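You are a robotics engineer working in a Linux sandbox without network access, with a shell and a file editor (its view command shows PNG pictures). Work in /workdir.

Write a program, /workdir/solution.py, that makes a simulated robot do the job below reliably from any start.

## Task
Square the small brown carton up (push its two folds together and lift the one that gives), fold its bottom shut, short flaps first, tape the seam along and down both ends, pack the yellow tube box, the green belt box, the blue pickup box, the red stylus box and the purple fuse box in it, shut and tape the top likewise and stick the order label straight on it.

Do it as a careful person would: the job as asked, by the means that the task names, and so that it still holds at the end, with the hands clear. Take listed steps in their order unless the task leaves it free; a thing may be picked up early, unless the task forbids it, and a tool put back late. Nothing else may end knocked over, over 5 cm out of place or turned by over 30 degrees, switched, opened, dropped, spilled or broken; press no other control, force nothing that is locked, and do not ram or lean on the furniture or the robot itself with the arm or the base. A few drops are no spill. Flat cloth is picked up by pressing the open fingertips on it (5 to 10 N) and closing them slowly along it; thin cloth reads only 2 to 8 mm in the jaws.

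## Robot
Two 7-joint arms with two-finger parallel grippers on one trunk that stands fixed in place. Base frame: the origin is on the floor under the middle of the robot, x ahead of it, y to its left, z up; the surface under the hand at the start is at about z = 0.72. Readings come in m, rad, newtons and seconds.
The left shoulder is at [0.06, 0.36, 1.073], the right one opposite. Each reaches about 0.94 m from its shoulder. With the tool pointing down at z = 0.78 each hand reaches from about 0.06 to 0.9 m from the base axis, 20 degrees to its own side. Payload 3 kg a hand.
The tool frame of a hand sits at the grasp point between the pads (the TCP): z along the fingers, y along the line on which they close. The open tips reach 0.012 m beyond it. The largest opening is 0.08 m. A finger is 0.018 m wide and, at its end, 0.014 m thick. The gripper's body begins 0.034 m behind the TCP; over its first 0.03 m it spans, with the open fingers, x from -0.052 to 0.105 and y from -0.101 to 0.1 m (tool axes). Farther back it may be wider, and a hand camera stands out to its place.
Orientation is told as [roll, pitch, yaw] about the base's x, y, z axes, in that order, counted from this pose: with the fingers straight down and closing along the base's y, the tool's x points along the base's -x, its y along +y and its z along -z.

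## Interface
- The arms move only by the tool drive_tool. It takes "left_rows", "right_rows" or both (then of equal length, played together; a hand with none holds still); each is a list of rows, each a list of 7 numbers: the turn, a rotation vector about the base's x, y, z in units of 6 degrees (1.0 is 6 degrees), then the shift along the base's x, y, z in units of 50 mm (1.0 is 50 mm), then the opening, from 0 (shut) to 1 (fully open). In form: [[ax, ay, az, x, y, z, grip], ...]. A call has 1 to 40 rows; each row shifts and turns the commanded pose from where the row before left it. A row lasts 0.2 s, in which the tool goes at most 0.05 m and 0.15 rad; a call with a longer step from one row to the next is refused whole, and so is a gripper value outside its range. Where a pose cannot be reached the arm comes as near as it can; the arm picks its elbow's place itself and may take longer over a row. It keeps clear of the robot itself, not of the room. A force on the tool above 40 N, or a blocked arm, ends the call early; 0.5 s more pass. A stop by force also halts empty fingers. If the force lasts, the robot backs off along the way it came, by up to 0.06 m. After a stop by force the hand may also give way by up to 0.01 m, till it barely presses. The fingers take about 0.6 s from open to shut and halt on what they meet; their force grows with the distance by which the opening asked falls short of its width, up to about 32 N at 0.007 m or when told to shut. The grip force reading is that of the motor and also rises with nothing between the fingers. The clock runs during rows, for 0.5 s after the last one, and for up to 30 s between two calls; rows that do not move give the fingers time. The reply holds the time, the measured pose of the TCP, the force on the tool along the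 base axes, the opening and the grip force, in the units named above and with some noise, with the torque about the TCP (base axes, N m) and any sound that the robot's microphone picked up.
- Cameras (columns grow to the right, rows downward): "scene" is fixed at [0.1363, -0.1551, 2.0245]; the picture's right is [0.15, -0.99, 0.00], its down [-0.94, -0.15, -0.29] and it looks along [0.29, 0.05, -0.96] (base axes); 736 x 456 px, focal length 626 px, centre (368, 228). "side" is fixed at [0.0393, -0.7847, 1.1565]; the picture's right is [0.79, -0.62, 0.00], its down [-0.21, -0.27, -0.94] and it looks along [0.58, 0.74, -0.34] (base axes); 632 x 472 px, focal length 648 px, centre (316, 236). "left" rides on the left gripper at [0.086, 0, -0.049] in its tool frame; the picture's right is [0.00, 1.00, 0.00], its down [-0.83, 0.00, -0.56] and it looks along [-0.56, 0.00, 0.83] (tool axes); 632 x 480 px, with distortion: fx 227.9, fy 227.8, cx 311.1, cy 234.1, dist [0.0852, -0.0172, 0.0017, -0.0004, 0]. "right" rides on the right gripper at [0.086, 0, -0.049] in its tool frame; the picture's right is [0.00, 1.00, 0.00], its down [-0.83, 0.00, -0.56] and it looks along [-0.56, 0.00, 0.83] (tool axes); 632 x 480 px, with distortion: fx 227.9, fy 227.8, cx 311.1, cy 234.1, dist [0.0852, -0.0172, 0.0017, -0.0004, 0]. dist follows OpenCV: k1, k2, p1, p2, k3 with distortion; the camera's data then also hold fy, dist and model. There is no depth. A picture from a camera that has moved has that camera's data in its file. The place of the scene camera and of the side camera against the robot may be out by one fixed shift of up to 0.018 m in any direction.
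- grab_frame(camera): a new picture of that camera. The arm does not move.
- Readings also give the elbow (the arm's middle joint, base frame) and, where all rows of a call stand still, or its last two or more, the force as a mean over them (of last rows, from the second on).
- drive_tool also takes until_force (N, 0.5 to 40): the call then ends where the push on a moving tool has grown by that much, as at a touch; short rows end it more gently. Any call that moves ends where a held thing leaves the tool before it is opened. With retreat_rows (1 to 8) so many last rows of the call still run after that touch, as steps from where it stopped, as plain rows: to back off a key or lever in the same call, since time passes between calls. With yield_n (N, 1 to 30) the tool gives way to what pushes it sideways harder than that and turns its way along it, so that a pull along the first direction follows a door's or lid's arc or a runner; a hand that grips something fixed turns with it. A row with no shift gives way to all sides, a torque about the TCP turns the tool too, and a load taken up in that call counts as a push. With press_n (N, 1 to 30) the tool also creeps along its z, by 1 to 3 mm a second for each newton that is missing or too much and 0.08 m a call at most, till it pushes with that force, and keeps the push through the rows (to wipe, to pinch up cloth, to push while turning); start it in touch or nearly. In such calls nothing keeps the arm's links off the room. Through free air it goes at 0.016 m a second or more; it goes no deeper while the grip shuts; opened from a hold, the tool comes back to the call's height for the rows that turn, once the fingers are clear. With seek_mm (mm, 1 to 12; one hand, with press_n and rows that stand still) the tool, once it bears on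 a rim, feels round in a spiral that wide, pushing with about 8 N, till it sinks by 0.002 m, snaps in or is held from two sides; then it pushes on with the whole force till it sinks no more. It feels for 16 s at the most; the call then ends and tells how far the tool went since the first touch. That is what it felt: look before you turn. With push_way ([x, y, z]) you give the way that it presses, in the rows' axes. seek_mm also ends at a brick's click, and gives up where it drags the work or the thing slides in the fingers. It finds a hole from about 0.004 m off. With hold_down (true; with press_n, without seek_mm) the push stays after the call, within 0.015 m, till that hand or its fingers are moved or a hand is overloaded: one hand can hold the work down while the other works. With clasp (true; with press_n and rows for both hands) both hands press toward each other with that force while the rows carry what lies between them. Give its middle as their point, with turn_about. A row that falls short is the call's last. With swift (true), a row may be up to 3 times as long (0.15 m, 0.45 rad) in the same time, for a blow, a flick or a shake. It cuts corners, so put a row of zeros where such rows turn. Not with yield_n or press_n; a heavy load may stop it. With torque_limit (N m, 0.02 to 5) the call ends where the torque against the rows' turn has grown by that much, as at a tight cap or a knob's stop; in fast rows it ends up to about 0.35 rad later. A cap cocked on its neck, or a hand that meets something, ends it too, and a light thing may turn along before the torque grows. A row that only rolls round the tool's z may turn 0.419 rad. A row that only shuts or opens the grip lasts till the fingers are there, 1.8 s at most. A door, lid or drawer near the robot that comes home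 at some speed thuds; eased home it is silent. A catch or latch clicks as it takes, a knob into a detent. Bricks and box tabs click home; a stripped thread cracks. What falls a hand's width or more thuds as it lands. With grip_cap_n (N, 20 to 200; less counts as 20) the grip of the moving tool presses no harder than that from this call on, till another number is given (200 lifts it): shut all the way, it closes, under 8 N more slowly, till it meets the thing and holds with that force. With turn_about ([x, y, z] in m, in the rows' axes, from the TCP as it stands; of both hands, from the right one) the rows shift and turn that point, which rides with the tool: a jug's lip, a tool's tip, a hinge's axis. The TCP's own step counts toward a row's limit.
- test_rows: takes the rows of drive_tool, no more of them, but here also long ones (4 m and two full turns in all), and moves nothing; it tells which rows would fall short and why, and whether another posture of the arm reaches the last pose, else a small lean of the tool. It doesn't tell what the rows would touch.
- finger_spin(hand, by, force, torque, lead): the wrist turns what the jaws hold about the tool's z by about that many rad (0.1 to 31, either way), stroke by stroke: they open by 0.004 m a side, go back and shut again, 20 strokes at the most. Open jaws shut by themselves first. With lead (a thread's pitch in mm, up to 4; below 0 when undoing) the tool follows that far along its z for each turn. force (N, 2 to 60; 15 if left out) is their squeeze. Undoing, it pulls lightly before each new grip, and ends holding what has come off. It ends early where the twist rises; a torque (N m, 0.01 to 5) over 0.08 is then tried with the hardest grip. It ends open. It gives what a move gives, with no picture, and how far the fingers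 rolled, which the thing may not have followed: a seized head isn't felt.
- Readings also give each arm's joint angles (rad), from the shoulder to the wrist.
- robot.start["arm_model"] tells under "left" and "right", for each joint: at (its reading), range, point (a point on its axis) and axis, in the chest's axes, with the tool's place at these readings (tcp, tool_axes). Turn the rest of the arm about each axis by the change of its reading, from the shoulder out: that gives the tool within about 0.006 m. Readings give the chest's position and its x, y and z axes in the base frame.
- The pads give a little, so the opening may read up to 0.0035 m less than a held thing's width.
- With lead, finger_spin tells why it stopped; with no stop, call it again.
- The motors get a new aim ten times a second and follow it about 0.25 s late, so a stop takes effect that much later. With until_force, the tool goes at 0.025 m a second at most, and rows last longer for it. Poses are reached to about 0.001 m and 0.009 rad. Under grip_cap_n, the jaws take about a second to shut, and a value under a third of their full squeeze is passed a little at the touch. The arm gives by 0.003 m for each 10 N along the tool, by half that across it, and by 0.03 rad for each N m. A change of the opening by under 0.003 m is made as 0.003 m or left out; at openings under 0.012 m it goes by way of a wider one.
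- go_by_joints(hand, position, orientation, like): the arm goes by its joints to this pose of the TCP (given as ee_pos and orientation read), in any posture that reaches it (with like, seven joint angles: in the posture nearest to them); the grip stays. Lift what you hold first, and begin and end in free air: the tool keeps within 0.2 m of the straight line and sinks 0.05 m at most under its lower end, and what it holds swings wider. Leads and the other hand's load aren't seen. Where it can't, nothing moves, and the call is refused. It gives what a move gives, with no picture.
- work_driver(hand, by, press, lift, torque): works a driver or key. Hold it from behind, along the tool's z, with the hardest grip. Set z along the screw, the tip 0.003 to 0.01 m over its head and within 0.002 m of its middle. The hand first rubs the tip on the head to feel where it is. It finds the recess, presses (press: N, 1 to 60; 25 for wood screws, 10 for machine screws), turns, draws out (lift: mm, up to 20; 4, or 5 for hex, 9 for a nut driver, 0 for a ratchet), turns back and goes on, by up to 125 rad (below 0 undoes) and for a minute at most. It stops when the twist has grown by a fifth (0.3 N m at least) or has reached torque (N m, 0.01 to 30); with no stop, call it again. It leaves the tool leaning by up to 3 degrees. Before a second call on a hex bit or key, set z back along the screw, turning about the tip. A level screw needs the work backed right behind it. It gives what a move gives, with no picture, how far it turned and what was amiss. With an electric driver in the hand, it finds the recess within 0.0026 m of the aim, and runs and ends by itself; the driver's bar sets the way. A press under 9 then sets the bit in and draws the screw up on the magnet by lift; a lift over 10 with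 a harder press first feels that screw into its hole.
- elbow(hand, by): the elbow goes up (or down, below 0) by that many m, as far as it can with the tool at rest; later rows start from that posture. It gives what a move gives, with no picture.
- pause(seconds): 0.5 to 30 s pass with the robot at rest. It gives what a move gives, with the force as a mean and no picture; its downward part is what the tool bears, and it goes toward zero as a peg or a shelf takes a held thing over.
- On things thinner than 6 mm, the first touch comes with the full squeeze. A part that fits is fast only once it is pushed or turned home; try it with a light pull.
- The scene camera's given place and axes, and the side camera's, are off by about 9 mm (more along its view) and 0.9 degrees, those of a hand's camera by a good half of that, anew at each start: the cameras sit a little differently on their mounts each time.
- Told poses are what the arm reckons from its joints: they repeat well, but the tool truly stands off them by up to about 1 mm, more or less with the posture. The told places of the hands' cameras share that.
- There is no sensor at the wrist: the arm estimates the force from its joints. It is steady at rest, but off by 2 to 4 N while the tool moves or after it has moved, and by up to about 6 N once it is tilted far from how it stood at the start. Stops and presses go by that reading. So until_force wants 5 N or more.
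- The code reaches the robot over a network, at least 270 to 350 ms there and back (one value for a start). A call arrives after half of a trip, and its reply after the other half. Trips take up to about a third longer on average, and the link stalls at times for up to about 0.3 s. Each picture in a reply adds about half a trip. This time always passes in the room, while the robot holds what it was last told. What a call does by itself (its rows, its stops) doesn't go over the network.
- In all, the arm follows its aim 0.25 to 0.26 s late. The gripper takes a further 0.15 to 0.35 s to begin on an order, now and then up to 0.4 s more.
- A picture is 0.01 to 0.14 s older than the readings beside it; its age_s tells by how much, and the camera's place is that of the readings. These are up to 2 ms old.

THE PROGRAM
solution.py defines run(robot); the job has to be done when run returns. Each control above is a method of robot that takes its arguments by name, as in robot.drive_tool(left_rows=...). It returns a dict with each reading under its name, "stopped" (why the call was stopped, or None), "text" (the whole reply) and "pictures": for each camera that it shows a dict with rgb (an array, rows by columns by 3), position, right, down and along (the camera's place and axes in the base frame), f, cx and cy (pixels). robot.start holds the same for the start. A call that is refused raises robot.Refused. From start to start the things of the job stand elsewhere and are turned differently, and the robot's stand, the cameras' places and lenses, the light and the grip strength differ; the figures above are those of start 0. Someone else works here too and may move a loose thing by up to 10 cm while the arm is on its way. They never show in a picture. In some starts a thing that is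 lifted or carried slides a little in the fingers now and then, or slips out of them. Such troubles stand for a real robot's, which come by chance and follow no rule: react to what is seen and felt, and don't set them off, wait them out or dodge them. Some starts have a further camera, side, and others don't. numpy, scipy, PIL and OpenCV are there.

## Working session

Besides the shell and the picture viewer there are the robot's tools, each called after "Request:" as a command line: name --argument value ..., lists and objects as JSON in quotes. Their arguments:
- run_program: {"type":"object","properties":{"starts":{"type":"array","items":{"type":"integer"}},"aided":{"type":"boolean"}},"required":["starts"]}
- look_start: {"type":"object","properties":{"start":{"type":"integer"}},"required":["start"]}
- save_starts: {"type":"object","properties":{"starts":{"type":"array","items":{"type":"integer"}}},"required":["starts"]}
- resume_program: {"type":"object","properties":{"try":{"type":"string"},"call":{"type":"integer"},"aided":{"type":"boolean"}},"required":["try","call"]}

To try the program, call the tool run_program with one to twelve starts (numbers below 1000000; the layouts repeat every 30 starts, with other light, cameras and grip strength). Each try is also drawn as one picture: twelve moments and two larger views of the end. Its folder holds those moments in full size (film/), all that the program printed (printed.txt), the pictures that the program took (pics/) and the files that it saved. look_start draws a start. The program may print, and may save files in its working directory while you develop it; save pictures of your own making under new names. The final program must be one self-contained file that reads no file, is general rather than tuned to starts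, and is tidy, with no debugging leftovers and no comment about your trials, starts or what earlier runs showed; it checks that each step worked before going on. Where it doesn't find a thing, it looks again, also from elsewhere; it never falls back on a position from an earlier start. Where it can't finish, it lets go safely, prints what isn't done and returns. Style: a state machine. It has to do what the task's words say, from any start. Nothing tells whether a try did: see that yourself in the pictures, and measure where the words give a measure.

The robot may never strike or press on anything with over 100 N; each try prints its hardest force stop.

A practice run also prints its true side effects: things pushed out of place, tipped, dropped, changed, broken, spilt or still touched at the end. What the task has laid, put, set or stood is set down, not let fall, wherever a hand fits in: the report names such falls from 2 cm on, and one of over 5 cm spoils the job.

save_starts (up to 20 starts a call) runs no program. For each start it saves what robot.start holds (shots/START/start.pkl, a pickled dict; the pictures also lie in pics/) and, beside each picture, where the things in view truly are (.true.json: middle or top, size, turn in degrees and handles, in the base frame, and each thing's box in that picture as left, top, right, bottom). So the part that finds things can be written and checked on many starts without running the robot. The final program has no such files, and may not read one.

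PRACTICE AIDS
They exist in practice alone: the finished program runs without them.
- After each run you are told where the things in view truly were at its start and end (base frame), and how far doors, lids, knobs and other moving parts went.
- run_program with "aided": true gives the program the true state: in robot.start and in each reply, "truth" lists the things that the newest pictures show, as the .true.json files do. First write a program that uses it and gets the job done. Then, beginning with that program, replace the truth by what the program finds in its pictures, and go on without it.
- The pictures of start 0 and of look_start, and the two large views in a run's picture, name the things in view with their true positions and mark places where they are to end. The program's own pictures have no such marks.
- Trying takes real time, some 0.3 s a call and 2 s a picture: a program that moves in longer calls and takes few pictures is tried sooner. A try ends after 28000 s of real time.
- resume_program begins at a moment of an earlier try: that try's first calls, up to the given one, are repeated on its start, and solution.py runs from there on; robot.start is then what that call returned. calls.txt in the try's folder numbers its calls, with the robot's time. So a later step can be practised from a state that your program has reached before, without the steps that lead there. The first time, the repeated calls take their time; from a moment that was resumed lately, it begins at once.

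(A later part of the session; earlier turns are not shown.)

Request:
run_program --starts '[5020,5021,5022,5023,5024,5025,5026,5027,5028,5029,5030,5031]'

```text
start 5020: the program ran to its end; ended at 710 s after 284 calls; force stops 0; side effects: none; picture: runs/106_start5020/film.png
truly, at the start (base frame, m): small brown carton middle [0.577, -0.035, 0.732], turned -91.0 degrees; yellow tube box middle [0.729, 0.151, 0.747], turned -91.0 degrees; small brown carton inside top [0.54, -0.034, 0.801], turned -91.0 degrees; green belt box middle [0.649, 0.152, 0.741], turned -91.0 degrees; blue pickup box middle [0.659, 0.252, 0.743], turned -4.0 degrees; red stylus box middle [0.719, 0.0, 0.743], turned -103.0 degrees; purple fuse box middle [0.519, 0.133, 0.741], turned -72.0 degrees; order label middle [0.661, -0.361, 0.805], turned -91.0 degrees; label feeder middle [0.699, -0.362, 0.767], turned -91.0 degrees; small brown carton right top flap middle [0.649, -0.203, 0.734], turned to -0.0 degrees (shut 90.0, open 0.0); small brown carton right wall middle [0.575, -0.203, 0.734], turned to 2.0 degrees (shut 90.0, open 0.0); small brown carton back top flap middle [0.653, -0.171, 0.74], turned to 0.0 degrees (shut 90.0, open 0.0); small brown carton back wall middle [0.576, -0.17, 0.74], turned to 178.0 degrees (shut 90.0, open 0.0); red tape gun middle [0.598, -0.488, 0.759], turned 179.0 degrees; small brown carton right bottom flap middle [0.502, -0.201, 0.734], turned to -0.0 degrees (shut 90.0, open 0.0); small brown carton left top flap middle [0.651, -0.003, 0.738], turned to 0.0 degrees (shut 90.0, open 0.0)
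truly, at the end (base frame, m): small brown carton middle [0.569, -0.138, 0.775], turned -167.0 degrees; yellow tube box middle [0.594, -0.055, 0.754], turned 13.0 degrees; small brown carton inside top [0.553, -0.07, 0.738], turned -167.0 degrees; green belt box middle [0.595, -0.054, 0.782], turned 13.0 degrees; blue pickup box middle [0.492, -0.079, 0.754], turned -78.0 degrees; red stylus box middle [0.541, -0.086, 0.746], turned 103.0 degrees; purple fuse box middle [0.493, -0.08, 0.782], turned -167.0 degrees; order label middle [0.54, -0.036, 0.82], turned -77.0 degrees; small brown carton front top flap middle [0.561, -0.104, 0.818], turned to 90.3 degrees (shut 90.0, open 0.0); small brown carton back top flap middle [0.539, -0.038, 0.818], turned to 90.3 degrees (shut 90.0, open 0.0); small brown carton back wall middle [0.531, -0.004, 0.775], turned to 92.9 degrees (shut 90.0, open 0.0); small brown carton left top flap middle [0.616, -0.057, 0.814], turned to 89.9 degrees (shut 90.0, open 0.0); small brown carton right top flap middle [0.484, -0.085, 0.814], turned to 89.9 degrees (shut 90.0, open 0.0); packing job board middle [0.601, -0.153, 0.725], turned -91.0 degrees; small brown carton left wall middle [0.649, -0.048, 0.775], turned to 87.1 degrees (shut 90.0, open 0.0); small brown carton right wall middle [0.451, -0.094, 0.775], turned to 87.1 degrees (shut 90.0, open 0.0)
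truly, parts that move: small brown carton right top flap turns from 90 (shut) to 0 (open) degrees: -0 at the start, -0 to 90 on the way, 89.9 at the end; small brown carton right wall turns from 90 (shut) to 0 (open) degrees: 2 at the start, 2 to 90.5 on the way, 87.1 at the end; small brown carton back top flap turns from 90 (shut) to 0 (open) degrees: 0 at the start, -100.6 to 90.3 on the way, 90.3 at the end; small brown carton back wall turns from 90 (shut) to 0 (open) degrees: 178 at the start, 89.5 to 178 on the way, 92.9 at the end; small brown carton right bottom flap turns from 90 (shut) to 0 (open) degrees: -0 at the start, -0 to 90.8 on the way, 89.7 at the end; small brown carton left top flap turns from 90 (shut) to 0 (open) degrees: 0 at the start, 0 to 90 on the way, 89.9 at the end; small brown carton left bottom flap turns from 90 (shut) to 0 (open) degrees: 0 at the start, 0 to 90.5 on the way, 89.7 at the end; small brown carton back bottom flap turns from 90 (shut) to 0 (open) degrees: 0 at the start, -1.5 to 90.3 on the way, 90 at the end
In 'press_label': stopped in row 6 (right hand): the arm was blocked; the commanded pose is now the measured one
The carton is packed, taped and labelled.

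start 5021: the program ran to its end; ended at 782 s after 304 calls; force stops 0; side effects: none; picture: runs/106_start5021/film.png
truly, at the start (base frame, m): small brown carton middle [0.485, 0.018, 0.732], turned -90.0 degrees; yellow tube box middle [0.717, 0.206, 0.742], turned 170.0 degrees; small brown carton inside top [0.448, 0.017, 0.801], turned -90.0 degrees; green belt box middle [0.555, 0.205, 0.741], turned -90.0 degrees; blue pickup box middle [0.501, 0.305, 0.743], turned -91.0 degrees; red stylus box middle [0.47, 0.17, 0.743], turned -90.0 degrees; purple fuse box middle [0.382, 0.168, 0.741], turned 24.0 degrees; order label middle [0.573, -0.308, 0.805], turned -90.0 degrees; small brown carton back top flap middle [0.563, -0.117, 0.74], turned to 0.0 degrees (shut 90.0, open 0.0); small brown carton right top flap middle [0.559, -0.15, 0.734], turned to -0.0 degrees (shut 90.0, open 0.0); label feeder middle [0.611, -0.308, 0.767], turned -90.0 degrees; small brown carton back wall middle [0.485, -0.117, 0.74], turned to 178.0 degrees (shut 90.0, open 0.0); small brown carton right wall middle [0.485, -0.15, 0.734], turned to 2.0 degrees (shut 90.0, open 0.0); carton leaflet middle [0.783, -0.1, 0.853], turned -90.0 degrees; packing job board middle [0.51, -0.1, 0.725], turned -90.0 degrees; small brown carton right bottom flap middle [0.411, -0.15, 0.734], turned to -0.0 degrees (shut 90.0, open 0.0)
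truly, at the end (base frame, m): small brown carton middle [0.494, -0.077, 0.775], turned -151.0 degrees; yellow tube box middle [0.5, 0.014, 0.754], turned -151.0 degrees; small brown carton inside top [0.461, -0.017, 0.738], turned -151.0 degrees; green belt box middle [0.496, 0.012, 0.782], turned 30.0 degrees; blue pickup box middle [0.403, -0.044, 0.754], turned -151.0 degrees; red stylus box middle [0.45, -0.037, 0.746], turned 119.0 degrees; purple fuse box middle [0.403, -0.044, 0.782], turned -152.0 degrees; order label middle [0.44, 0.014, 0.82], turned -61.0 degrees; small brown carton front top flap middle [0.478, -0.047, 0.818], turned to 90.3 degrees (shut 90.0, open 0.0); small brown carton back top flap middle [0.438, 0.011, 0.818], turned to 90.3 degrees (shut 90.0, open 0.0); small brown carton back wall middle [0.421, 0.041, 0.775], turned to 92.8 degrees (shut 90.0, open 0.0); small brown carton left top flap middle [0.518, 0.013, 0.814], turned to 90.0 degrees (shut 90.0, open 0.0); small brown carton right top flap middle [0.398, -0.05, 0.814], turned to 90.0 degrees (shut 90.0, open 0.0); packing job board middle [0.51, -0.1, 0.725], turned -90.0 degrees; small brown carton left wall middle [0.547, 0.031, 0.775], turned to 87.2 degrees (shut 90.0, open 0.0); small brown carton right wall middle [0.369, -0.068, 0.775], turned to 87.2 degrees (shut 90.0, open 0.0)
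truly, parts that move: small brown carton back top flap turns from 90 (shut) to 0 (open) degrees: 0 at the start, -100.7 to 90.3 on the way, 90.3 at the end; small brown carton right top flap turns from 90 (shut) to 0 (open) degrees: -0 at the start, -0 to 90.2 on the way, 90 at the end; small brown carton back wall turns from 90 (shut) to 0 (open) degrees: 178 at the start, 89 to 178 on the way, 92.8 at the end; small brown carton right wall turns from 90 (shut) to 0 (open) degrees: 2 at the start, 2 to 91.1 on the way, 87.2 at the end; small brown carton right bottom flap turns from 90 (shut) to 0 (open) degrees: -0 at the start, -0 to 91.1 on the way, 89.7 at the end; small brown carton left bottom flap turns from 90 (shut) to 0 (open) degrees: 0 at the start, 0 to 90.6 on the way, 89.7 at the end; small brown carton left wall turns from 90 (shut) to 0 (open) degrees: 2 at the start, 2 to 91 on the way, 87.2 at the end; small brown carton front bottom flap turns from 90 (shut) to 0 (open) degrees: 0 at the start, 0 to 90.4 on the way, 90.1 at the end
In 'pack': the green belt box is not between the fingers
The carton is packed, taped and labelled.

start 5022: the program ran to its end; ended at 649 s after 256 calls; force stops 0; side effects: none; picture: runs/106_start5022/film.png
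truly, at the start (base frame, m): small brown carton middle [0.578, 0.109, 0.732], turned -91.0 degrees; yellow tube box middle [0.73, 0.295, 0.747], turned -91.0 degrees; small brown carton inside top [0.541, 0.109, 0.801], turned -91.0 degrees; green belt box middle [0.65, 0.296, 0.741], turned -91.0 degrees; blue pickup box middle [0.566, 0.342, 0.747], turned -91.0 degrees; red stylus box middle [0.727, 0.093, 0.743], turned -122.0 degrees; purple fuse box middle [0.485, 0.297, 0.741], turned -91.0 degrees; order label middle [0.662, -0.218, 0.805], turned -91.0 degrees; small brown carton left bottom flap middle [0.505, 0.142, 0.738], turned to 0.0 degrees (shut 90.0, open 0.0); small brown carton right bottom flap middle [0.502, -0.058, 0.734], turned to -0.0 degrees (shut 90.0, open 0.0); small brown carton back bottom flap middle [0.499, -0.025, 0.74], turned to 0.0 degrees (shut 90.0, open 0.0); small brown carton right wall middle [0.576, -0.059, 0.734], turned to 2.0 degrees (shut 90.0, open 0.0); small brown carton left wall middle [0.578, 0.141, 0.738], turned to 2.0 degrees (shut 90.0, open 0.0); small brown carton back wall middle [0.576, -0.026, 0.74], turned to 178.0 degrees (shut 90.0, open 0.0); small brown carton front bottom flap middle [0.5, 0.11, 0.732], turned to 0.0 degrees (shut 90.0, open 0.0); small brown carton right top flap middle [0.65, -0.059, 0.734], turned to -0.0 degrees (shut 90.0, open 0.0)
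truly, at the end (base frame, m): small brown carton middle [0.563, -0.058, 0.775], turned -168.0 degrees; yellow tube box middle [0.589, 0.024, 0.754], turned 12.0 degrees; small brown carton inside top [0.549, 0.009, 0.738], turned -168.0 degrees; green belt box middle [0.591, 0.025, 0.782], turned 12.0 degrees; blue pickup box middle [0.486, -0.001, 0.754], turned -168.0 degrees; red stylus box middle [0.535, -0.008, 0.746], turned 102.0 degrees; purple fuse box middle [0.488, -0.001, 0.782], turned -168.0 degrees; order label middle [0.542, 0.046, 0.82], turned -78.0 degrees; small brown carton front top flap middle [0.556, -0.025, 0.818], turned to 90.3 degrees (shut 90.0, open 0.0); small brown carton back top flap middle [0.535, 0.042, 0.818], turned to 90.3 degrees (shut 90.0, open 0.0); small brown carton back wall middle [0.528, 0.076, 0.775], turned to 92.9 degrees (shut 90.0, open 0.0); small brown carton left top flap middle [0.612, 0.021, 0.814], turned to 89.9 degrees (shut 90.0, open 0.0); small brown carton right top flap middle [0.479, -0.004, 0.814], turned to 90.0 degrees (shut 90.0, open 0.0); label feeder middle [0.701, -0.218, 0.767], turned -91.0 degrees; small brown carton left wall middle [0.645, 0.03, 0.775], turned to 87.1 degrees (shut 90.0, open 0.0); small brown carton right wall middle [0.446, -0.013, 0.775], turned to 87.1 degrees (shut 90.0, open 0.0)
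truly, parts that move: small brown carton left bottom flap turns from 90 (shut) to 0 (open) degrees: 0 at the start, 0 to 90.5 on the way, 89.7 at the end; small brown carton right bottom flap turns from 90 (shut) to 0 (open) degrees: -0 at the start, -0 to 90.5 on the way, 89.7 at the end; small brown carton back bottom flap turns from 90 (shut) to 0 (open) degrees: 0 at the start, -1.5 to 90.3 on the way, 90 at the end; small brown carton right wall turns from 90 (shut) to 0 (open) degrees: 2 at the start, 2 to 91.2 on the way, 87.1 at the end; small brown carton left wall turns from 90 (shut) to 0 (open) degrees: 2 at the start, 2 to 91.2 on the way, 87.1 at the end; small brown carton back wall turns from 90 (shut) to 0 (open) degrees: 178 at the start, 88.8 to 178 on the way, 92.9 at the end; small brown carton front bottom flap turns from 90 (shut) to 0 (open) degrees: 0 at the start, 0 to 90.4 on the way, 90 at the end; small brown carton right top flap turns from 90 (shut) to 0 (open) degrees: -0 at the start, -0 to 90.7 on the way, 90 at the end
The carton is packed, taped and labelled.

start 5023: the program ran to its end; ended at 674 s after 266 calls; force stops 0; side effects: none; picture: runs/106_start5023/film.png
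truly, at the start (base frame, m): small brown carton middle [0.585, 0.018, 0.732], turned -90.0 degrees; yellow tube box middle [0.735, 0.205, 0.747], turned -90.0 degrees; small brown carton inside top [0.548, 0.017, 0.801], turned -90.0 degrees; green belt box middle [0.655, 0.205, 0.741], turned -90.0 degrees; blue pickup box middle [0.433, 0.165, 0.745], turned 136.0 degrees; red stylus box middle [0.815, 0.149, 0.733], turned -68.0 degrees; purple fuse box middle [0.512, 0.171, 0.741], turned -99.0 degrees; order label middle [0.673, -0.308, 0.805], turned -90.0 degrees; small brown carton back top flap middle [0.663, -0.117, 0.74], turned to 0.0 degrees (shut 90.0, open 0.0); small brown carton back wall middle [0.585, -0.117, 0.74], turned to 178.0 degrees (shut 90.0, open 0.0); label feeder middle [0.711, -0.308, 0.767], turned -90.0 degrees; packing job board middle [0.61, -0.1, 0.725], turned -90.0 degrees; carton leaflet middle [0.883, -0.1, 0.853], turned -90.0 degrees; small brown carton back bottom flap middle [0.507, -0.117, 0.74], turned to 0.0 degrees (shut 90.0, open 0.0); small brown carton right bottom flap middle [0.511, -0.15, 0.734], turned to -0.0 degrees (shut 90.0, open 0.0); small brown carton front top flap middle [0.663, 0.018, 0.732], turned to 0.0 degrees (shut 90.0, open 0.0)
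truly, at the end (base frame, m): small brown carton middle [0.569, -0.087, 0.775], turned -168.0 degrees; yellow tube box middle [0.598, -0.005, 0.754], turned 11.0 degrees; small brown carton inside top [0.555, -0.019, 0.738], turned -168.0 degrees; green belt box middle [0.597, -0.003, 0.782], turned 11.0 degrees; blue pickup box middle [0.493, -0.029, 0.754], turned 11.0 degrees; red stylus box middle [0.541, -0.036, 0.746], turned 101.0 degrees; purple fuse box middle [0.494, -0.029, 0.782], turned -169.0 degrees; order label middle [0.544, 0.015, 0.82], turned -79.0 degrees; small brown carton back top flap middle [0.542, 0.013, 0.818], turned to 90.3 degrees (shut 90.0, open 0.0); small brown carton front top flap middle [0.562, -0.053, 0.818], turned to 90.3 degrees (shut 90.0, open 0.0); small brown carton back wall middle [0.535, 0.047, 0.775], turned to 92.9 degrees (shut 90.0, open 0.0); small brown carton right top flap middle [0.485, -0.032, 0.814], turned to 89.9 degrees (shut 90.0, open 0.0); small brown carton left top flap middle [0.618, -0.008, 0.814], turned to 89.9 degrees (shut 90.0, open 0.0); small brown carton left wall middle [0.651, 0.001, 0.775], turned to 87.1 degrees (shut 90.0, open 0.0); packing job board middle [0.61, -0.1, 0.725], turned -90.0 degrees; small brown carton right wall middle [0.452, -0.041, 0.775], turned to 87.1 degrees (shut 90.0, open 0.0)
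truly, parts that move: small brown carton back top flap turns from 90 (shut) to 0 (open) degrees: 0 at the start, -100.9 to 90.3 on the way, 90.3 at the end; small brown carton back wall turns from 90 (shut) to 0 (open) degrees: 178 at the start, 89.4 to 178 on the way, 92.9 at the end; small brown carton back bottom flap turns from 90 (shut) to 0 (open) degrees: 0 at the start, -1.5 to 90.3 on the way, 90 at the end; small brown carton right bottom flap turns from 90 (shut) to 0 (open) degrees: -0 at the start, -0 to 90.4 on the way, 89.7 at the end; small brown carton front top flap turns from 90 (shut) to 0 (open) degrees: 0 at the start, -100.3 to 90.4 on the way, 90.3 at the end; small brown carton left bottom flap turns from 90 (shut) to 0 (open) degrees: 0 at the start, 0 to 90.4 on the way, 89.7 at the end; small brown carton front bottom flap turns from 90 (shut) to 0 (open) degrees: 0 at the start, 0 to 90.4 on the way, 90.1 at the end; small brown carton left wall turns from 90 (shut) to 0 (open) degrees: 2 at the start, 2 to 90.6 on the way, 87.1 at the end
The carton is packed, taped and labelled.

start 5024: the program ran to its end; ended at 678 s after 255 calls; force stops 0; side effects: none; picture: runs/106_start5024/film.png
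truly, at the start (base frame, m): small brown carton middle [0.485, -0.032, 0.732], turned -90.0 degrees; yellow tube box middle [0.718, 0.145, 0.737], turned -92.0 degrees; small brown carton inside top [0.448, -0.033, 0.801], turned -90.0 degrees; green belt box middle [0.555, 0.155, 0.741], turned -90.0 degrees; blue pickup box middle [0.47, 0.2, 0.747], turned -90.0 degrees; red stylus box middle [0.386, 0.094, 0.743], turned -18.0 degrees; purple fuse box middle [0.39, 0.155, 0.741], turned -90.0 degrees; order label middle [0.573, -0.358, 0.805], turned -90.0 degrees; small brown carton back top flap middle [0.563, -0.167, 0.74], turned to 0.0 degrees (shut 90.0, open 0.0); small brown carton back wall middle [0.485, -0.167, 0.74], turned to 178.0 degrees (shut 90.0, open 0.0); label feeder middle [0.611, -0.358, 0.767], turned -90.0 degrees; packing job board middle [0.51, -0.15, 0.725], turned -90.0 degrees; carton leaflet middle [0.783, -0.15, 0.853], turned -90.0 degrees; small brown carton back bottom flap middle [0.407, -0.167, 0.74], turned to 0.0 degrees (shut 90.0, open 0.0); small brown carton right bottom flap middle [0.411, -0.2, 0.734], turned to -0.0 degrees (shut 90.0, open 0.0); small brown carton front top flap middle [0.563, -0.032, 0.732], turned to 0.0 degrees (shut 90.0, open 0.0)
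truly, at the end (base frame, m): small brown carton middle [0.493, -0.127, 0.775], turned -151.0 degrees; yellow tube box middle [0.497, -0.039, 0.754], turned 29.0 degrees; small brown carton inside top [0.459, -0.067, 0.738], turned -151.0 degrees; green belt box middle [0.495, -0.038, 0.782], turned 29.0 degrees; blue pickup box middle [0.404, -0.093, 0.754], turned -152.0 degrees; red stylus box middle [0.449, -0.087, 0.746], turned -62.0 degrees; purple fuse box middle [0.403, -0.094, 0.782], turned -152.0 degrees; order label middle [0.442, -0.034, 0.821], turned -61.0 degrees; small brown carton back top flap middle [0.437, -0.039, 0.818], turned to 90.3 degrees (shut 90.0, open 0.0); small brown carton front top flap middle [0.476, -0.097, 0.818], turned to 90.3 degrees (shut 90.0, open 0.0); small brown carton back wall middle [0.42, -0.009, 0.775], turned to 92.9 degrees (shut 90.0, open 0.0); small brown carton right top flap middle [0.397, -0.1, 0.814], turned to 90.0 degrees (shut 90.0, open 0.0); small brown carton left top flap middle [0.516, -0.037, 0.814], turned to 90.0 degrees (shut 90.0, open 0.0); packing job board middle [0.51, -0.15, 0.725], turned -90.0 degrees; small brown carton left wall middle [0.546, -0.019, 0.775], turned to 87.1 degrees (shut 90.0, open 0.0); small brown carton right wall middle [0.367, -0.118, 0.775], turned to 87.1 degrees (shut 90.0, open 0.0)
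truly, parts that move: small brown carton back top flap turns from 90 (shut) to 0 (open) degrees: 0 at the start, -101.4 to 90.3 on the way, 90.3 at the end; small brown carton back wall turns from 90 (shut) to 0 (open) degrees: 178 at the start, 89.7 to 178 on the way, 92.9 at the end; small brown carton back bottom flap turns from 90 (shut) to 0 (open) degrees: 0 at the start, -1.5 to 90.3 on the way, 90 at the end; small brown carton right bottom flap turns from 90 (shut) to 0 (open) degrees: -0 at the start, -0 to 91 on the way, 89.7 at the end; small brown carton front top flap turns from 90 (shut) to 0 (open) degrees: 0 at the start, -99.5 to 90.4 on the way, 90.3 at the end; small brown carton left bottom flap turns from 90 (shut) to 0 (open) degrees: 0 at the start, 0 to 90.7 on the way, 89.7 at the end; small brown carton left wall turns from 90 (shut) to 0 (open) degrees: 2 at the start, 2 to 90.3 on the way, 87.1 at the end; small brown carton left top flap turns from 90 (shut) to 0 (open) degrees: 0 at the start, 0 to 90.4 on the way, 90 at the end
The carton is packed, taped and labelled.

start 5025: the program ran to its end; ended at 708 s after 281 calls; force stops 0; side effects: none; picture: runs/106_start5025/film.png
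truly, at the start (base frame, m): small brown carton middle [0.532, 0.12, 0.732], turned -90.0 degrees; yellow tube box middle [0.681, 0.308, 0.747], turned -90.0 degrees; small brown carton inside top [0.495, 0.12, 0.801], turned -90.0 degrees; green belt box middle [0.601, 0.308, 0.741], turned -90.0 degrees; blue pickup box middle [0.424, 0.383, 0.747], turned 166.0 degrees; red stylus box middle [0.516, 0.272, 0.743], turned -90.0 degrees; purple fuse box middle [0.437, 0.265, 0.741], turned 22.0 degrees; order label middle [0.621, -0.205, 0.805], turned -90.0 degrees; small brown carton back top flap middle [0.61, -0.015, 0.74], turned to 0.0 degrees (shut 90.0, open 0.0); small brown carton back wall middle [0.533, -0.015, 0.74], turned to 178.0 degrees (shut 90.0, open 0.0); small brown carton right top flap middle [0.606, -0.047, 0.734], turned to -0.0 degrees (shut 90.0, open 0.0); small brown carton right wall middle [0.533, -0.048, 0.734], turned to 2.0 degrees (shut 90.0, open 0.0); packing job board middle [0.557, 0.002, 0.725], turned -90.0 degrees; small brown carton back bottom flap middle [0.455, -0.015, 0.74], turned to 0.0 degrees (shut 90.0, open 0.0); small brown carton front top flap middle [0.609, 0.12, 0.732], turned to 0.0 degrees (shut 90.0, open 0.0); small brown carton right bottom flap middle [0.459, -0.048, 0.734], turned to -0.0 degrees (shut 90.0, open 0.0)
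truly, at the end (base frame, m): small brown carton middle [0.528, -0.039, 0.775], turned -160.0 degrees; yellow tube box middle [0.542, 0.048, 0.754], turned 20.0 degrees; small brown carton inside top [0.504, 0.026, 0.738], turned -160.0 degrees; green belt box middle [0.542, 0.048, 0.782], turned 20.0 degrees; blue pickup box middle [0.441, 0.008, 0.754], turned 19.0 degrees; red stylus box middle [0.492, 0.006, 0.746], turned 111.0 degrees; purple fuse box middle [0.445, 0.008, 0.782], turned 19.0 degrees; order label middle [0.492, 0.06, 0.821], turned -70.0 degrees; small brown carton front top flap middle [0.516, -0.007, 0.818], turned to 90.3 degrees (shut 90.0, open 0.0); small brown carton back top flap middle [0.486, 0.056, 0.818], turned to 90.3 degrees (shut 90.0, open 0.0); small brown carton back wall middle [0.475, 0.088, 0.775], turned to 92.9 degrees (shut 90.0, open 0.0); small brown carton left top flap middle [0.565, 0.046, 0.814], turned to 89.9 degrees (shut 90.0, open 0.0); small brown carton right top flap middle [0.438, 0.003, 0.814], turned to 90.0 degrees (shut 90.0, open 0.0); label feeder middle [0.66, -0.205, 0.767], turned -90.0 degrees; small brown carton left wall middle [0.597, 0.06, 0.775], turned to 87.1 degrees (shut 90.0, open 0.0); small brown carton right wall middle [0.406, -0.01, 0.775], turned to 87.1 degrees (shut 90.0, open 0.0)
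truly, parts that move: small brown carton back top flap turns from 90 (shut) to 0 (open) degrees: 0 at the start, -99.8 to 90.3 on the way, 90.3 at the end; small brown carton back wall turns from 90 (shut) to 0 (open) degrees: 178 at the start, 89.2 to 178 on the way, 92.9 at the end; small brown carton right top flap turns from 90 (shut) to 0 (open) degrees: -0 at the start, -0.1 to 90 on the way, 90 at the end; small brown carton right wall turns from 90 (shut) to 0 (open) degrees: 2 at the start, 2 to 90.8 on the way, 87.1 at the end; small brown carton back bottom flap turns from 90 (shut) to 0 (open) degrees: 0 at the start, -1.5 to 90.3 on the way, 90 at the end; small brown carton front top flap turns from 90 (shut) to 0 (open) degrees: 0 at the start, -100.4 to 90.4 on the way, 90.3 at the end; small brown carton right bottom flap turns from 90 (shut) to 0 (open) degrees: -0 at the start, -0 to 90 on the way, 89.7 at the end; small brown carton left bottom flap turns from 90 (shut) to 0 (open) degrees: 0 at the start, 0 to 90 on the way, 89.7 at the end
In 'pack': stopped in row 3 (left hand): the held thing left the tool; the commanded pose is now the measured one
In 'pack': stopped in row 5 (left hand): the held thing left the tool; the commanded pose is now the measured one
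The carton is packed, taped and labelled.

start 5026: the program ran to its end; ended at 173 s after 77 calls; force stops 0; side effects: none; picture: runs/106_start5026/film.png
truly, at the start (base frame, m): small brown carton middle [0.585, 0.118, 0.732], turned -90.0 degrees; yellow tube box middle [0.735, 0.305, 0.747], turned -90.0 degrees; small brown carton inside top [0.548, 0.117, 0.801], turned -90.0 degrees; green belt box middle [0.813, 0.267, 0.736], turned -33.0 degrees; blue pickup box middle [0.455, 0.404, 0.743], turned 2.0 degrees; red stylus box middle [0.57, 0.27, 0.743], turned -90.0 degrees; purple fuse box middle [0.518, 0.29, 0.741], turned 93.0 degrees; order label middle [0.673, -0.208, 0.805], turned -90.0 degrees; small brown carton back bottom flap middle [0.507, -0.017, 0.74], turned to 0.0 degrees (shut 90.0, open 0.0); small brown carton right bottom flap middle [0.511, -0.05, 0.734], turned to -0.0 degrees (shut 90.0, open 0.0); small brown carton back wall middle [0.585, -0.017, 0.74], turned to 178.0 degrees (shut 90.0, open 0.0); packing job board middle [0.61, 0.0, 0.725], turned -90.0 degrees; small brown carton left wall middle [0.585, 0.15, 0.738], turned to 2.0 degrees (shut 90.0, open 0.0); small brown carton back top flap middle [0.663, -0.017, 0.74], turned to 0.0 degrees (shut 90.0, open 0.0); small brown carton left bottom flap middle [0.511, 0.15, 0.738], turned to 0.0 degrees (shut 90.0, open 0.0); small brown carton front bottom flap middle [0.507, 0.118, 0.732], turned to 0.0 degrees (shut 90.0, open 0.0)
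truly, at the end (base frame, m): small brown carton middle [0.585, 0.117, 0.732], turned -90.0 degrees; yellow tube box middle [0.717, 0.305, 0.747], turned -104.0 degrees; small brown carton inside top [0.548, 0.117, 0.801], turned -90.0 degrees; green belt box middle [0.764, 0.269, 0.753], turned -27.0 degrees; blue pickup box middle [0.455, 0.404, 0.743], turned 2.0 degrees; red stylus box middle [0.57, 0.27, 0.743], turned -90.0 degrees; purple fuse box middle [0.518, 0.29, 0.741], turned 93.0 degrees; order label middle [0.673, -0.208, 0.805], turned -90.0 degrees; small brown carton left wall middle [0.585, 0.15, 0.738], turned to 2.0 degrees (shut 90.0, open 0.0); small brown carton right wall middle [0.585, -0.05, 0.734], turned to 2.0 degrees (shut 90.0, open 0.0); small brown carton back wall middle [0.585, -0.017, 0.74], turned to 178.0 degrees (shut 90.0, open 0.0); small brown carton left top flap middle [0.659, 0.15, 0.738], turned to 0.0 degrees (shut 90.0, open 0.0); small brown carton left bottom flap middle [0.511, 0.15, 0.738], turned to 0.0 degrees (shut 90.0, open 0.0); label feeder middle [0.711, -0.208, 0.767], turned -90.0 degrees; small brown carton right top flap middle [0.659, -0.05, 0.734], turned to -0.0 degrees (shut 90.0, open 0.0); small brown carton right bottom flap middle [0.511, -0.05, 0.734], turned to -0.0 degrees (shut 90.0, open 0.0)
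truly, parts that move: small brown carton back bottom flap turns from 90 (shut) to 0 (open) degrees: 0 at the start, 0 to 0 on the way, 0 at the end; small brown carton right bottom flap turns from 90 (shut) to 0 (open) degrees: -0 at the start, -0 to -0 on the way, -0 at the end; small brown carton back wall turns from 90 (shut) to 0 (open) degrees: 178 at the start, 178 to 178 on the way, 178 at the end; small brown carton left wall turns from 90 (shut) to 0 (open) degrees: 2 at the start, 2 to 2 on the way, 2 at the end; small brown carton back top flap turns from 90 (shut) to 0 (open) degrees: 0 at the start, 0 to 0 on the way, 0 at the end; small brown carton left bottom flap turns from 90 (shut) to 0 (open) degrees: 0 at the start, 0 to 0 on the way, 0 at the end; small brown carton front bottom flap turns from 90 (shut) to 0 (open) degrees: 0 at the start, 0 to 0 on the way, 0 at the end; small brown carton left top flap turns from 90 (shut) to 0 (open) degrees: 0 at the start, 0 to 0 on the way, 0 at the end
In 'clear': stopped in row 5 (left hand): the held thing left the tool; the commanded pose is now the measured one
In 'clear': there is no way to take the green belt box
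In 'clear': there is no way to take the green belt box
In 'clear': there is no way to take the green belt box
In 'clear': there is no way to take the green belt box
Giving up: 'clear' did not succeed.
Not done: square the carton up; fold its bottom shut; tape its bottom; pack the boxes; fold its top shut; tape its top; put the tape gun back; stick the label on.

start 5027: the program ran to its end; ended at 835 s after 320 calls; force stops 2, the hardest at 49 N; side effects: none; picture: runs/106_start5027/film.png
truly, at the start (base frame, m): small brown carton middle [0.533, 0.059, 0.732], turned -90.0 degrees; yellow tube box middle [0.764, 0.254, 0.737], turned 95.0 degrees; small brown carton inside top [0.496, 0.059, 0.801], turned -90.0 degrees; green belt box middle [0.602, 0.246, 0.741], turned -90.0 degrees; blue pickup box middle [0.517, 0.291, 0.747], turned -90.0 degrees; red stylus box middle [0.518, 0.211, 0.743], turned -90.0 degrees; purple fuse box middle [0.449, 0.233, 0.741], turned -73.0 degrees; order label middle [0.621, -0.267, 0.805], turned -90.0 degrees; label feeder middle [0.659, -0.266, 0.767], turned -90.0 degrees; carton leaflet middle [0.833, -0.05, 0.853], turned -90.0 degrees; small brown carton back top flap middle [0.611, -0.076, 0.74], turned to 0.0 degrees (shut 90.0, open 0.0); small brown carton back wall middle [0.533, -0.076, 0.74], turned to 178.0 degrees (shut 90.0, open 0.0); packing job board middle [0.558, -0.059, 0.725], turned -90.0 degrees; small brown carton front top flap middle [0.61, 0.059, 0.732], turned to 0.0 degrees (shut 90.0, open 0.0); small brown carton right bottom flap middle [0.459, -0.109, 0.734], turned to -0.0 degrees (shut 90.0, open 0.0); small brown carton back bottom flap middle [0.456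, -0.076, 0.74], turned to 0.0 degrees (shut 90.0, open 0.0)
truly, at the end (base frame, m): small brown carton middle [0.528, -0.062, 0.775], turned -159.0 degrees; yellow tube box middle [0.545, 0.025, 0.754], turned -160.0 degrees; small brown carton inside top [0.504, 0.003, 0.738], turned -159.0 degrees; green belt box middle [0.55, 0.028, 0.782], turned 21.0 degrees; blue pickup box middle [0.451, -0.013, 0.754], turned -161.0 degrees; red stylus box middle [0.492, -0.014, 0.748], turned 105.0 degrees; purple fuse box middle [0.45, -0.013, 0.782], turned -161.0 degrees; order label middle [0.49, 0.034, 0.82], turned -69.0 degrees; small brown carton back top flap middle [0.486, 0.033, 0.818], turned to 90.3 degrees (shut 90.0, open 0.0); small brown carton front top flap middle [0.516, -0.03, 0.818], turned to 90.3 degrees (shut 90.0, open 0.0); small brown carton back wall middle [0.474, 0.066, 0.775], turned to 92.8 degrees (shut 90.0, open 0.0); small brown carton left top flap middle [0.565, 0.024, 0.814], turned to 89.9 degrees (shut 90.0, open 0.0); small brown carton right top flap middle [0.437, -0.02, 0.814], turned to 89.9 degrees (shut 90.0, open 0.0); label feeder middle [0.66, -0.267, 0.767], turned -90.0 degrees; small brown carton left wall middle [0.596, 0.038, 0.775], turned to 87.2 degrees (shut 90.0, open 0.0); small brown carton right wall middle [0.406, -0.034, 0.775], turned to 87.2 degrees (shut 90.0, open 0.0)
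truly, parts that move: small brown carton back top flap turns from 90 (shut) to 0 (open) degrees: 0 at the start, -101 to 90.4 on the way, 90.3 at the end; small brown carton back wall turns from 90 (shut) to 0 (open) degrees: 178 at the start, 88.1 to 178 on the way, 92.8 at the end; small brown carton front top flap turns from 90 (shut) to 0 (open) degrees: 0 at the start, -100.9 to 90.3 on the way, 90.3 at the end; small brown carton right bottom flap turns from 90 (shut) to 0 (open) degrees: -0 at the start, -0 to 90.4 on the way, 89.7 at the end; small brown carton back bottom flap turns from 90 (shut) to 0 (open) degrees: 0 at the start, -1.5 to 90.3 on the way, 90 at the end; small brown carton left bottom flap turns from 90 (shut) to 0 (open) degrees: 0 at the start, 0 to 90.2 on the way, 89.7 at the end; small brown carton left wall turns from 90 (shut) to 0 (open) degrees: 2 at the start, 2 to 91.9 on the way, 87.2 at the end; small brown carton front bottom flap turns from 90 (shut) to 0 (open) degrees: 0 at the start, 0 to 90.4 on the way, 90 at the end
In 'pack': the fingers met something at the green belt box
In 'tape': stopped in row 7 (right hand): the force on the tool passed its limit at 49 N (the readings are from after the stop); the commanded pose is now the measured one
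While withdrawing: stopped in row 22 (right hand): the force on the tool passed its limit at 40 N (the readings are from after the stop); the commanded pose is now the measured one
The tape is not complete; laying another strip.
The carton is packed, taped and labelled.

start 5028: the program ran to its end; ended at 695 s after 261 calls; force stops 1, the hardest at 40 N; side effects: none; picture: runs/106_start5028/film.png
truly, at the start (base frame, m): small brown carton middle [0.485, -0.082, 0.732], turned -90.0 degrees; yellow tube box middle [0.635, 0.105, 0.747], turned -90.0 degrees; small brown carton inside top [0.448, -0.083, 0.801], turned -90.0 degrees; green belt box middle [0.555, 0.105, 0.741], turned -90.0 degrees; blue pickup box middle [0.4, 0.169, 0.747], turned -16.0 degrees; red stylus box middle [0.719, 0.081, 0.733], turned -126.0 degrees; purple fuse box middle [0.384, 0.066, 0.741], turned -66.0 degrees; order label middle [0.573, -0.408, 0.805], turned -90.0 degrees; small brown carton back top flap middle [0.563, -0.217, 0.74], turned to 0.0 degrees (shut 90.0, open 0.0); small brown carton back wall middle [0.485, -0.217, 0.74], turned to 178.0 degrees (shut 90.0, open 0.0); carton leaflet middle [0.783, -0.2, 0.853], turned -90.0 degrees; packing job board middle [0.51, -0.2, 0.725], turned -90.0 degrees; label feeder middle [0.611, -0.408, 0.767], turned -90.0 degrees; small brown carton front top flap middle [0.563, -0.082, 0.732], turned to 0.0 degrees (shut 90.0, open 0.0); small brown carton back bottom flap middle [0.407, -0.217, 0.74], turned to 0.0 degrees (shut 90.0, open 0.0); small brown carton left top flap middle [0.559, -0.05, 0.738], turned to 0.0 degrees (shut 90.0, open 0.0)
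truly, at the end (base frame, m): small brown carton middle [0.488, -0.185, 0.775], turned -150.0 degrees; yellow tube box middle [0.489, -0.097, 0.754], turned 29.0 degrees; small brown carton inside top [0.453, -0.125, 0.738], turned -150.0 degrees; green belt box middle [0.486, -0.098, 0.782], turned 29.0 degrees; blue pickup box middle [0.397, -0.153, 0.754], turned -61.0 degrees; red stylus box middle [0.446, -0.145, 0.746], turned 119.0 degrees; purple fuse box middle [0.399, -0.151, 0.782], turned -151.0 degrees; order label middle [0.433, -0.095, 0.82], turned -60.0 degrees; small brown carton back top flap middle [0.43, -0.098, 0.818], turned to 90.3 degrees (shut 90.0, open 0.0); small brown carton front top flap middle [0.471, -0.155, 0.818], turned to 90.3 degrees (shut 90.0, open 0.0); small brown carton back wall middle [0.413, -0.068, 0.775], turned to 92.9 degrees (shut 90.0, open 0.0); small brown carton right top flap middle [0.391, -0.159, 0.814], turned to 90.0 degrees (shut 90.0, open 0.0); small brown carton left top flap middle [0.509, -0.094, 0.814], turned to 90.0 degrees (shut 90.0, open 0.0); packing job board middle [0.51, -0.2, 0.725], turned -90.0 degrees; small brown carton left wall middle [0.538, -0.075, 0.775], turned to 87.1 degrees (shut 90.0, open 0.0); small brown carton right wall middle [0.362, -0.177, 0.775], turned to 87.1 degrees (shut 90.0, open 0.0)
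truly, parts that move: small brown carton back top flap turns from 90 (shut) to 0 (open) degrees: 0 at the start, -100.6 to 90.3 on the way, 90.3 at the end; small brown carton back wall turns from 90 (shut) to 0 (open) degrees: 178 at the start, 88.6 to 178 on the way, 92.9 at the end; small brown carton front top flap turns from 90 (shut) to 0 (open) degrees: 0 at the start, -100.9 to 90.4 on the way, 90.3 at the end; small brown carton back bottom flap turns from 90 (shut) to 0 (open) degrees: 0 at the start, -1.5 to 90.4 on the way, 90 at the end; small brown carton left top flap turns from 90 (shut) to 0 (open) degrees: 0 at the start, 0 to 90 on the way, 90 at the end; small brown carton left bottom flap turns from 90 (shut) to 0 (open) degrees: 0 at the start, 0 to 90.9 on the way, 89.7 at the end; small brown carton left wall turns from 90 (shut) to 0 (open) degrees: 2 at the start, 2 to 91.4 on the way, 87.1 at the end; small brown carton front bottom flap turns from 90 (shut) to 0 (open) degrees: 0 at the start, 0 to 90.4 on the way, 90 at the end
In 'stand': a pose was out of reach
While withdrawing: a pose was out of reach
In 'stand': a pose was out of reach
While withdrawing: a pose was out of reach
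In 'tape': stopped in row 21 (right hand): the force on the tool passed its limit at 40 N (the readings are from after the stop); the commanded pose is now the measured one
The carton is packed, taped and labelled.

start 5029: the program ran to its end; ended at 817 s after 326 calls; force stops 0; side effects: none; picture: runs/106_start5029/film.png
truly, at the start (base frame, m): small brown carton middle [0.485, 0.068, 0.732], turned -90.0 degrees; yellow tube box middle [0.635, 0.255, 0.747], turned -90.0 degrees; small brown carton inside top [0.448, 0.067, 0.801], turned -90.0 degrees; green belt box middle [0.716, 0.251, 0.731], turned 174.0 degrees; blue pickup box middle [0.39, 0.348, 0.745], turned 95.0 degrees; red stylus box middle [0.64, -0.009, 0.743], turned 28.0 degrees; purple fuse box middle [0.383, 0.217, 0.741], turned 101.0 degrees; order label middle [0.573, -0.258, 0.805], turned -90.0 degrees; small brown carton back bottom flap middle [0.407, -0.067, 0.74], turned to 0.0 degrees (shut 90.0, open 0.0); small brown carton back wall middle [0.485, -0.067, 0.74], turned to 178.0 degrees (shut 90.0, open 0.0); small brown carton right bottom flap middle [0.411, -0.1, 0.734], turned to -0.0 degrees (shut 90.0, open 0.0); small brown carton right wall middle [0.485, -0.1, 0.734], turned to 2.0 degrees (shut 90.0, open 0.0); small brown carton front bottom flap middle [0.407, 0.068, 0.732], turned to 0.0 degrees (shut 90.0, open 0.0); packing job board middle [0.51, -0.05, 0.725], turned -90.0 degrees; small brown carton left bottom flap middle [0.411, 0.1, 0.738], turned to 0.0 degrees (shut 90.0, open 0.0); small brown carton back top flap middle [0.563, -0.067, 0.74], turned to 0.0 degrees (shut 90.0, open 0.0)
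truly, at the end (base frame, m): small brown carton middle [0.488, -0.027, 0.775], turned -150.0 degrees; yellow tube box middle [0.489, 0.062, 0.754], turned 31.0 degrees; small brown carton inside top [0.453, 0.032, 0.738], turned -150.0 degrees; green belt box middle [0.491, 0.063, 0.782], turned -150.0 degrees; blue pickup box middle [0.4, 0.005, 0.754], turned 29.0 degrees; red stylus box middle [0.446, 0.012, 0.746], turned 120.0 degrees; purple fuse box middle [0.399, 0.006, 0.782], turned 29.0 degrees; order label middle [0.432, 0.06, 0.82], turned -60.0 degrees; small brown carton back top flap middle [0.43, 0.059, 0.818], turned to 90.3 degrees (shut 90.0, open 0.0); small brown carton front top flap middle [0.471, 0.002, 0.818], turned to 90.3 degrees (shut 90.0, open 0.0); small brown carton back wall middle [0.413, 0.089, 0.775], turned to 92.8 degrees (shut 90.0, open 0.0); small brown carton right top flap middle [0.392, -0.002, 0.814], turned to 90.0 degrees (shut 90.0, open 0.0); small brown carton left top flap middle [0.51, 0.063, 0.814], turned to 90.0 degrees (shut 90.0, open 0.0); packing job board middle [0.51, -0.05, 0.725], turned -90.0 degrees; small brown carton left wall middle [0.538, 0.082, 0.775], turned to 87.2 degrees (shut 90.0, open 0.0); small brown carton right wall middle [0.363, -0.021, 0.775], turned to 87.2 degrees (shut 90.0, open 0.0)
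truly, parts that move: small brown carton back bottom flap turns from 90 (shut) to 0 (open) degrees: 0 at the start, -1.5 to 90.3 on the way, 90 at the end; small brown carton back wall turns from 90 (shut) to 0 (open) degrees: 178 at the start, 89.9 to 178 on the way, 92.8 at the end; small brown carton right bottom flap turns from 90 (shut) to 0 (open) degrees: -0 at the start, -0 to 90.1 on the way, 89.7 at the end; small brown carton right wall turns from 90 (shut) to 0 (open) degrees: 2 at the start, 2 to 90.1 on the way, 87.2 at the end; small brown carton front bottom flap turns from 90 (shut) to 0 (open) degrees: 0 at the start, 0 to 90.4 on the way, 90.1 at the end; small brown carton left bottom flap turns from 90 (shut) to 0 (open) degrees: 0 at the start, 0 to 90.6 on the way, 89.7 at the end; small brown carton back top flap turns from 90 (shut) to 0 (open) degrees: 0 at the start, -99.8 to 90.3 on the way, 90.3 at the end; small brown carton left wall turns from 90 (shut) to 0 (open) degrees: 2 at the start, 2 to 90.1 on the way, 87.2 at the end
In 'pack': a pose was out of reach
While withdrawing: a pose was out of reach
While withdrawing: a pose was out of reach
In 'pack': stopped in row 5 (left hand): the held thing left the tool; the commanded pose is now the measured one
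The carton is packed, taped and labelled.

start 5030: the program ran to its end; ended at 684 s after 256 calls; force stops 0; side effects: none; picture: runs/106_start5030/film.png
truly, at the start (base frame, m): small brown carton middle [0.485, 0.118, 0.732], turned -90.0 degrees; yellow tube box middle [0.635, 0.305, 0.747], turned -90.0 degrees; small brown carton inside top [0.448, 0.117, 0.801], turned -90.0 degrees; green belt box middle [0.555, 0.305, 0.741], turned -90.0 degrees; blue pickup box middle [0.47, 0.35, 0.747], turned -90.0 degrees; red stylus box middle [0.47, 0.27, 0.743], turned -90.0 degrees; purple fuse box middle [0.39, 0.305, 0.741], turned -90.0 degrees; order label middle [0.573, -0.208, 0.805], turned -90.0 degrees; carton leaflet middle [0.783, 0.0, 0.853], turned -90.0 degrees; small brown carton back top flap middle [0.563, -0.017, 0.74], turned to 0.0 degrees (shut 90.0, open 0.0); small brown carton back wall middle [0.485, -0.017, 0.74], turned to 178.0 degrees (shut 90.0, open 0.0); packing job board middle [0.51, 0.0, 0.725], turned -90.0 degrees; small brown carton front top flap middle [0.563, 0.118, 0.732], turned to 0.0 degrees (shut 90.0, open 0.0); small brown carton left top flap middle [0.559, 0.15, 0.738], turned to 0.0 degrees (shut 90.0, open 0.0); label feeder middle [0.611, -0.208, 0.767], turned -90.0 degrees; small brown carton left wall middle [0.485, 0.15, 0.738], turned to 2.0 degrees (shut 90.0, open 0.0)
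truly, at the end (base frame, m): small brown carton middle [0.487, -0.031, 0.775], turned -150.0 degrees; yellow tube box middle [0.489, 0.056, 0.754], turned 30.0 degrees; small brown carton inside top [0.453, 0.029, 0.738], turned -150.0 degrees; green belt box middle [0.489, 0.057, 0.782], turned 29.0 degrees; blue pickup box middle [0.398, 0.001, 0.754], turned -152.0 degrees; red stylus box middle [0.446, 0.009, 0.746], turned 118.0 degrees; purple fuse box middle [0.398, 0.002, 0.782], turned -152.0 degrees; order label middle [0.432, 0.059, 0.82], turned -60.0 degrees; small brown carton back top flap middle [0.43, 0.057, 0.818], turned to 90.3 degrees (shut 90.0, open 0.0); small brown carton front top flap middle [0.47, -0.001, 0.818], turned to 90.3 degrees (shut 90.0, open 0.0); small brown carton back wall middle [0.413, 0.087, 0.775], turned to 92.8 degrees (shut 90.0, open 0.0); small brown carton right top flap middle [0.39, -0.004, 0.814], turned to 90.0 degrees (shut 90.0, open 0.0); small brown carton left top flap middle [0.509, 0.06, 0.814], turned to 90.0 degrees (shut 90.0, open 0.0); label feeder middle [0.611, -0.208, 0.767], turned -90.0 degrees; small brown carton left wall middle [0.538, 0.078, 0.775], turned to 87.2 degrees (shut 90.0, open 0.0); small brown carton right wall middle [0.361, -0.022, 0.775], turned to 87.2 degrees (shut 90.0, open 0.0)
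truly, parts that move: small brown carton back top flap turns from 90 (shut) to 0 (open) degrees: 0 at the start, -100.6 to 90.3 on the way, 90.3 at the end; small brown carton back wall turns from 90 (shut) to 0 (open) degrees: 178 at the start, 90.1 to 178 on the way, 92.8 at the end; small brown carton front top flap turns from 90 (shut) to 0 (open) degrees: 0 at the start, -100.6 to 90.4 on the way, 90.3 at the end; small brown carton left top flap turns from 90 (shut) to 0 (open) degrees: 0 at the start, 0 to 90.7 on the way, 90 at the end; small brown carton left wall turns from 90 (shut) to 0 (open) degrees: 2 at the start, 2 to 89.9 on the way, 87.2 at the end; small brown carton left bottom flap turns from 90 (shut) to 0 (open) degrees: 0 at the start, 0 to 90.5 on the way, 89.7 at the end; small brown carton front bottom flap turns from 90 (shut) to 0 (open) degrees: 0 at the start, 0 to 90.4 on the way, 90.1 at the end; small brown carton back bottom flap turns from 90 (shut) to 0 (open) degrees: 0 at the start, -1.5 to 90.3 on the way, 90 at the end
The carton is packed, taped and labelled.

start 5031: the program ran to its end; ended at 739 s after 294 calls; force stops 0; side effects: none; picture: runs/106_start5031/film.png
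truly, at the start (base frame, m): small brown carton middle [0.577, 0.06, 0.732], turned -91.0 degrees; yellow tube box middle [0.731, 0.245, 0.747], turned -91.0 degrees; small brown carton inside top [0.54, 0.061, 0.801], turned -91.0 degrees; green belt box middle [0.726, 0.069, 0.741], turned 80.0 degrees; blue pickup box middle [0.501, 0.32, 0.747], turned 0.0 degrees; red stylus box middle [0.565, 0.213, 0.743], turned -91.0 degrees; purple fuse box middle [0.5, 0.229, 0.741], turned 56.0 degrees; order label middle [0.659, -0.267, 0.805], turned -91.0 degrees; small brown carton back bottom flap middle [0.497, -0.073, 0.74], turned to 0.0 degrees (shut 90.0, open 0.0); small brown carton back wall middle [0.574, -0.075, 0.74], turned to 178.0 degrees (shut 90.0, open 0.0); packing job board middle [0.6, -0.058, 0.725], turned -91.0 degrees; small brown carton front bottom flap middle [0.499, 0.062, 0.732], turned to 0.0 degrees (shut 90.0, open 0.0); small brown carton back top flap middle [0.652, -0.076, 0.74], turned to 0.0 degrees (shut 90.0, open 0.0); small brown carton left bottom flap middle [0.504, 0.094, 0.738], turned to 0.0 degrees (shut 90.0, open 0.0); small brown carton left wall middle [0.578, 0.093, 0.738], turned to 2.0 degrees (shut 90.0, open 0.0); small brown carton front top flap middle [0.655, 0.059, 0.732], turned to 0.0 degrees (shut 90.0, open 0.0)
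truly, at the end (base frame, m): small brown carton middle [0.566, -0.077, 0.775], turned -168.0 degrees; yellow tube box middle [0.595, 0.006, 0.754], turned 11.0 degrees; small brown carton inside top [0.552, -0.009, 0.738], turned -168.0 degrees; green belt box middle [0.595, 0.006, 0.782], turned -169.0 degrees; blue pickup box middle [0.493, -0.018, 0.754], turned -79.0 degrees; red stylus box middle [0.537, -0.026, 0.746], turned 102.0 degrees; purple fuse box middle [0.493, -0.018, 0.782], turned 11.0 degrees; order label middle [0.545, 0.026, 0.82], turned -78.0 degrees; small brown carton back top flap middle [0.539, 0.024, 0.818], turned to 90.3 degrees (shut 90.0, open 0.0); small brown carton front top flap middle [0.559, -0.043, 0.818], turned to 90.3 degrees (shut 90.0, open 0.0); small brown carton back wall middle [0.532, 0.057, 0.775], turned to 92.8 degrees (shut 90.0, open 0.0); small brown carton right top flap middle [0.483, -0.022, 0.814], turned to 90.0 degrees (shut 90.0, open 0.0); small brown carton left top flap middle [0.615, 0.003, 0.814], turned to 90.0 degrees (shut 90.0, open 0.0); label feeder middle [0.698, -0.268, 0.767], turned -91.0 degrees; small brown carton left wall middle [0.649, 0.011, 0.775], turned to 87.2 degrees (shut 90.0, open 0.0); small brown carton right wall middle [0.449, -0.03, 0.775], turned to 87.2 degrees (shut 90.0, open 0.0)
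truly, parts that move: small brown carton back bottom flap turns from 90 (shut) to 0 (open) degrees: 0 at the start, -1.5 to 90.3 on the way, 90 at the end; small brown carton back wall turns from 90 (shut) to 0 (open) degrees: 178 at the start, 87.9 to 178 on the way, 92.8 at the end; small brown carton front bottom flap turns from 90 (shut) to 0 (open) degrees: 0 at the start, 0 to 90.4 on the way, 90.1 at the end; small brown carton back top flap turns from 90 (shut) to 0 (open) degrees: 0 at the start, -100.9 to 90.3 on the way, 90.3 at the end; small brown carton left bottom flap turns from 90 (shut) to 0 (open) degrees: 0 at the start, 0 to 90 on the way, 89.7 at the end; small brown carton left wall turns from 90 (shut) to 0 (open) degrees: 2 at the start, 2 to 92.2 on the way, 87.2 at the end; small brown carton front top flap turns from 90 (shut) to 0 (open) degrees: 0 at the start, -99.9 to 90.4 on the way, 90.3 at the end; small brown carton left top flap turns from 90 (shut) to 0 (open) degrees: 0 at the start, 0 to 90.1 on the way, 90 at the end
In 'pack': stopped in row 5 (left hand): the held thing left the tool; the commanded pose is now the measured one
The carton is packed, taped and labelled.
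```

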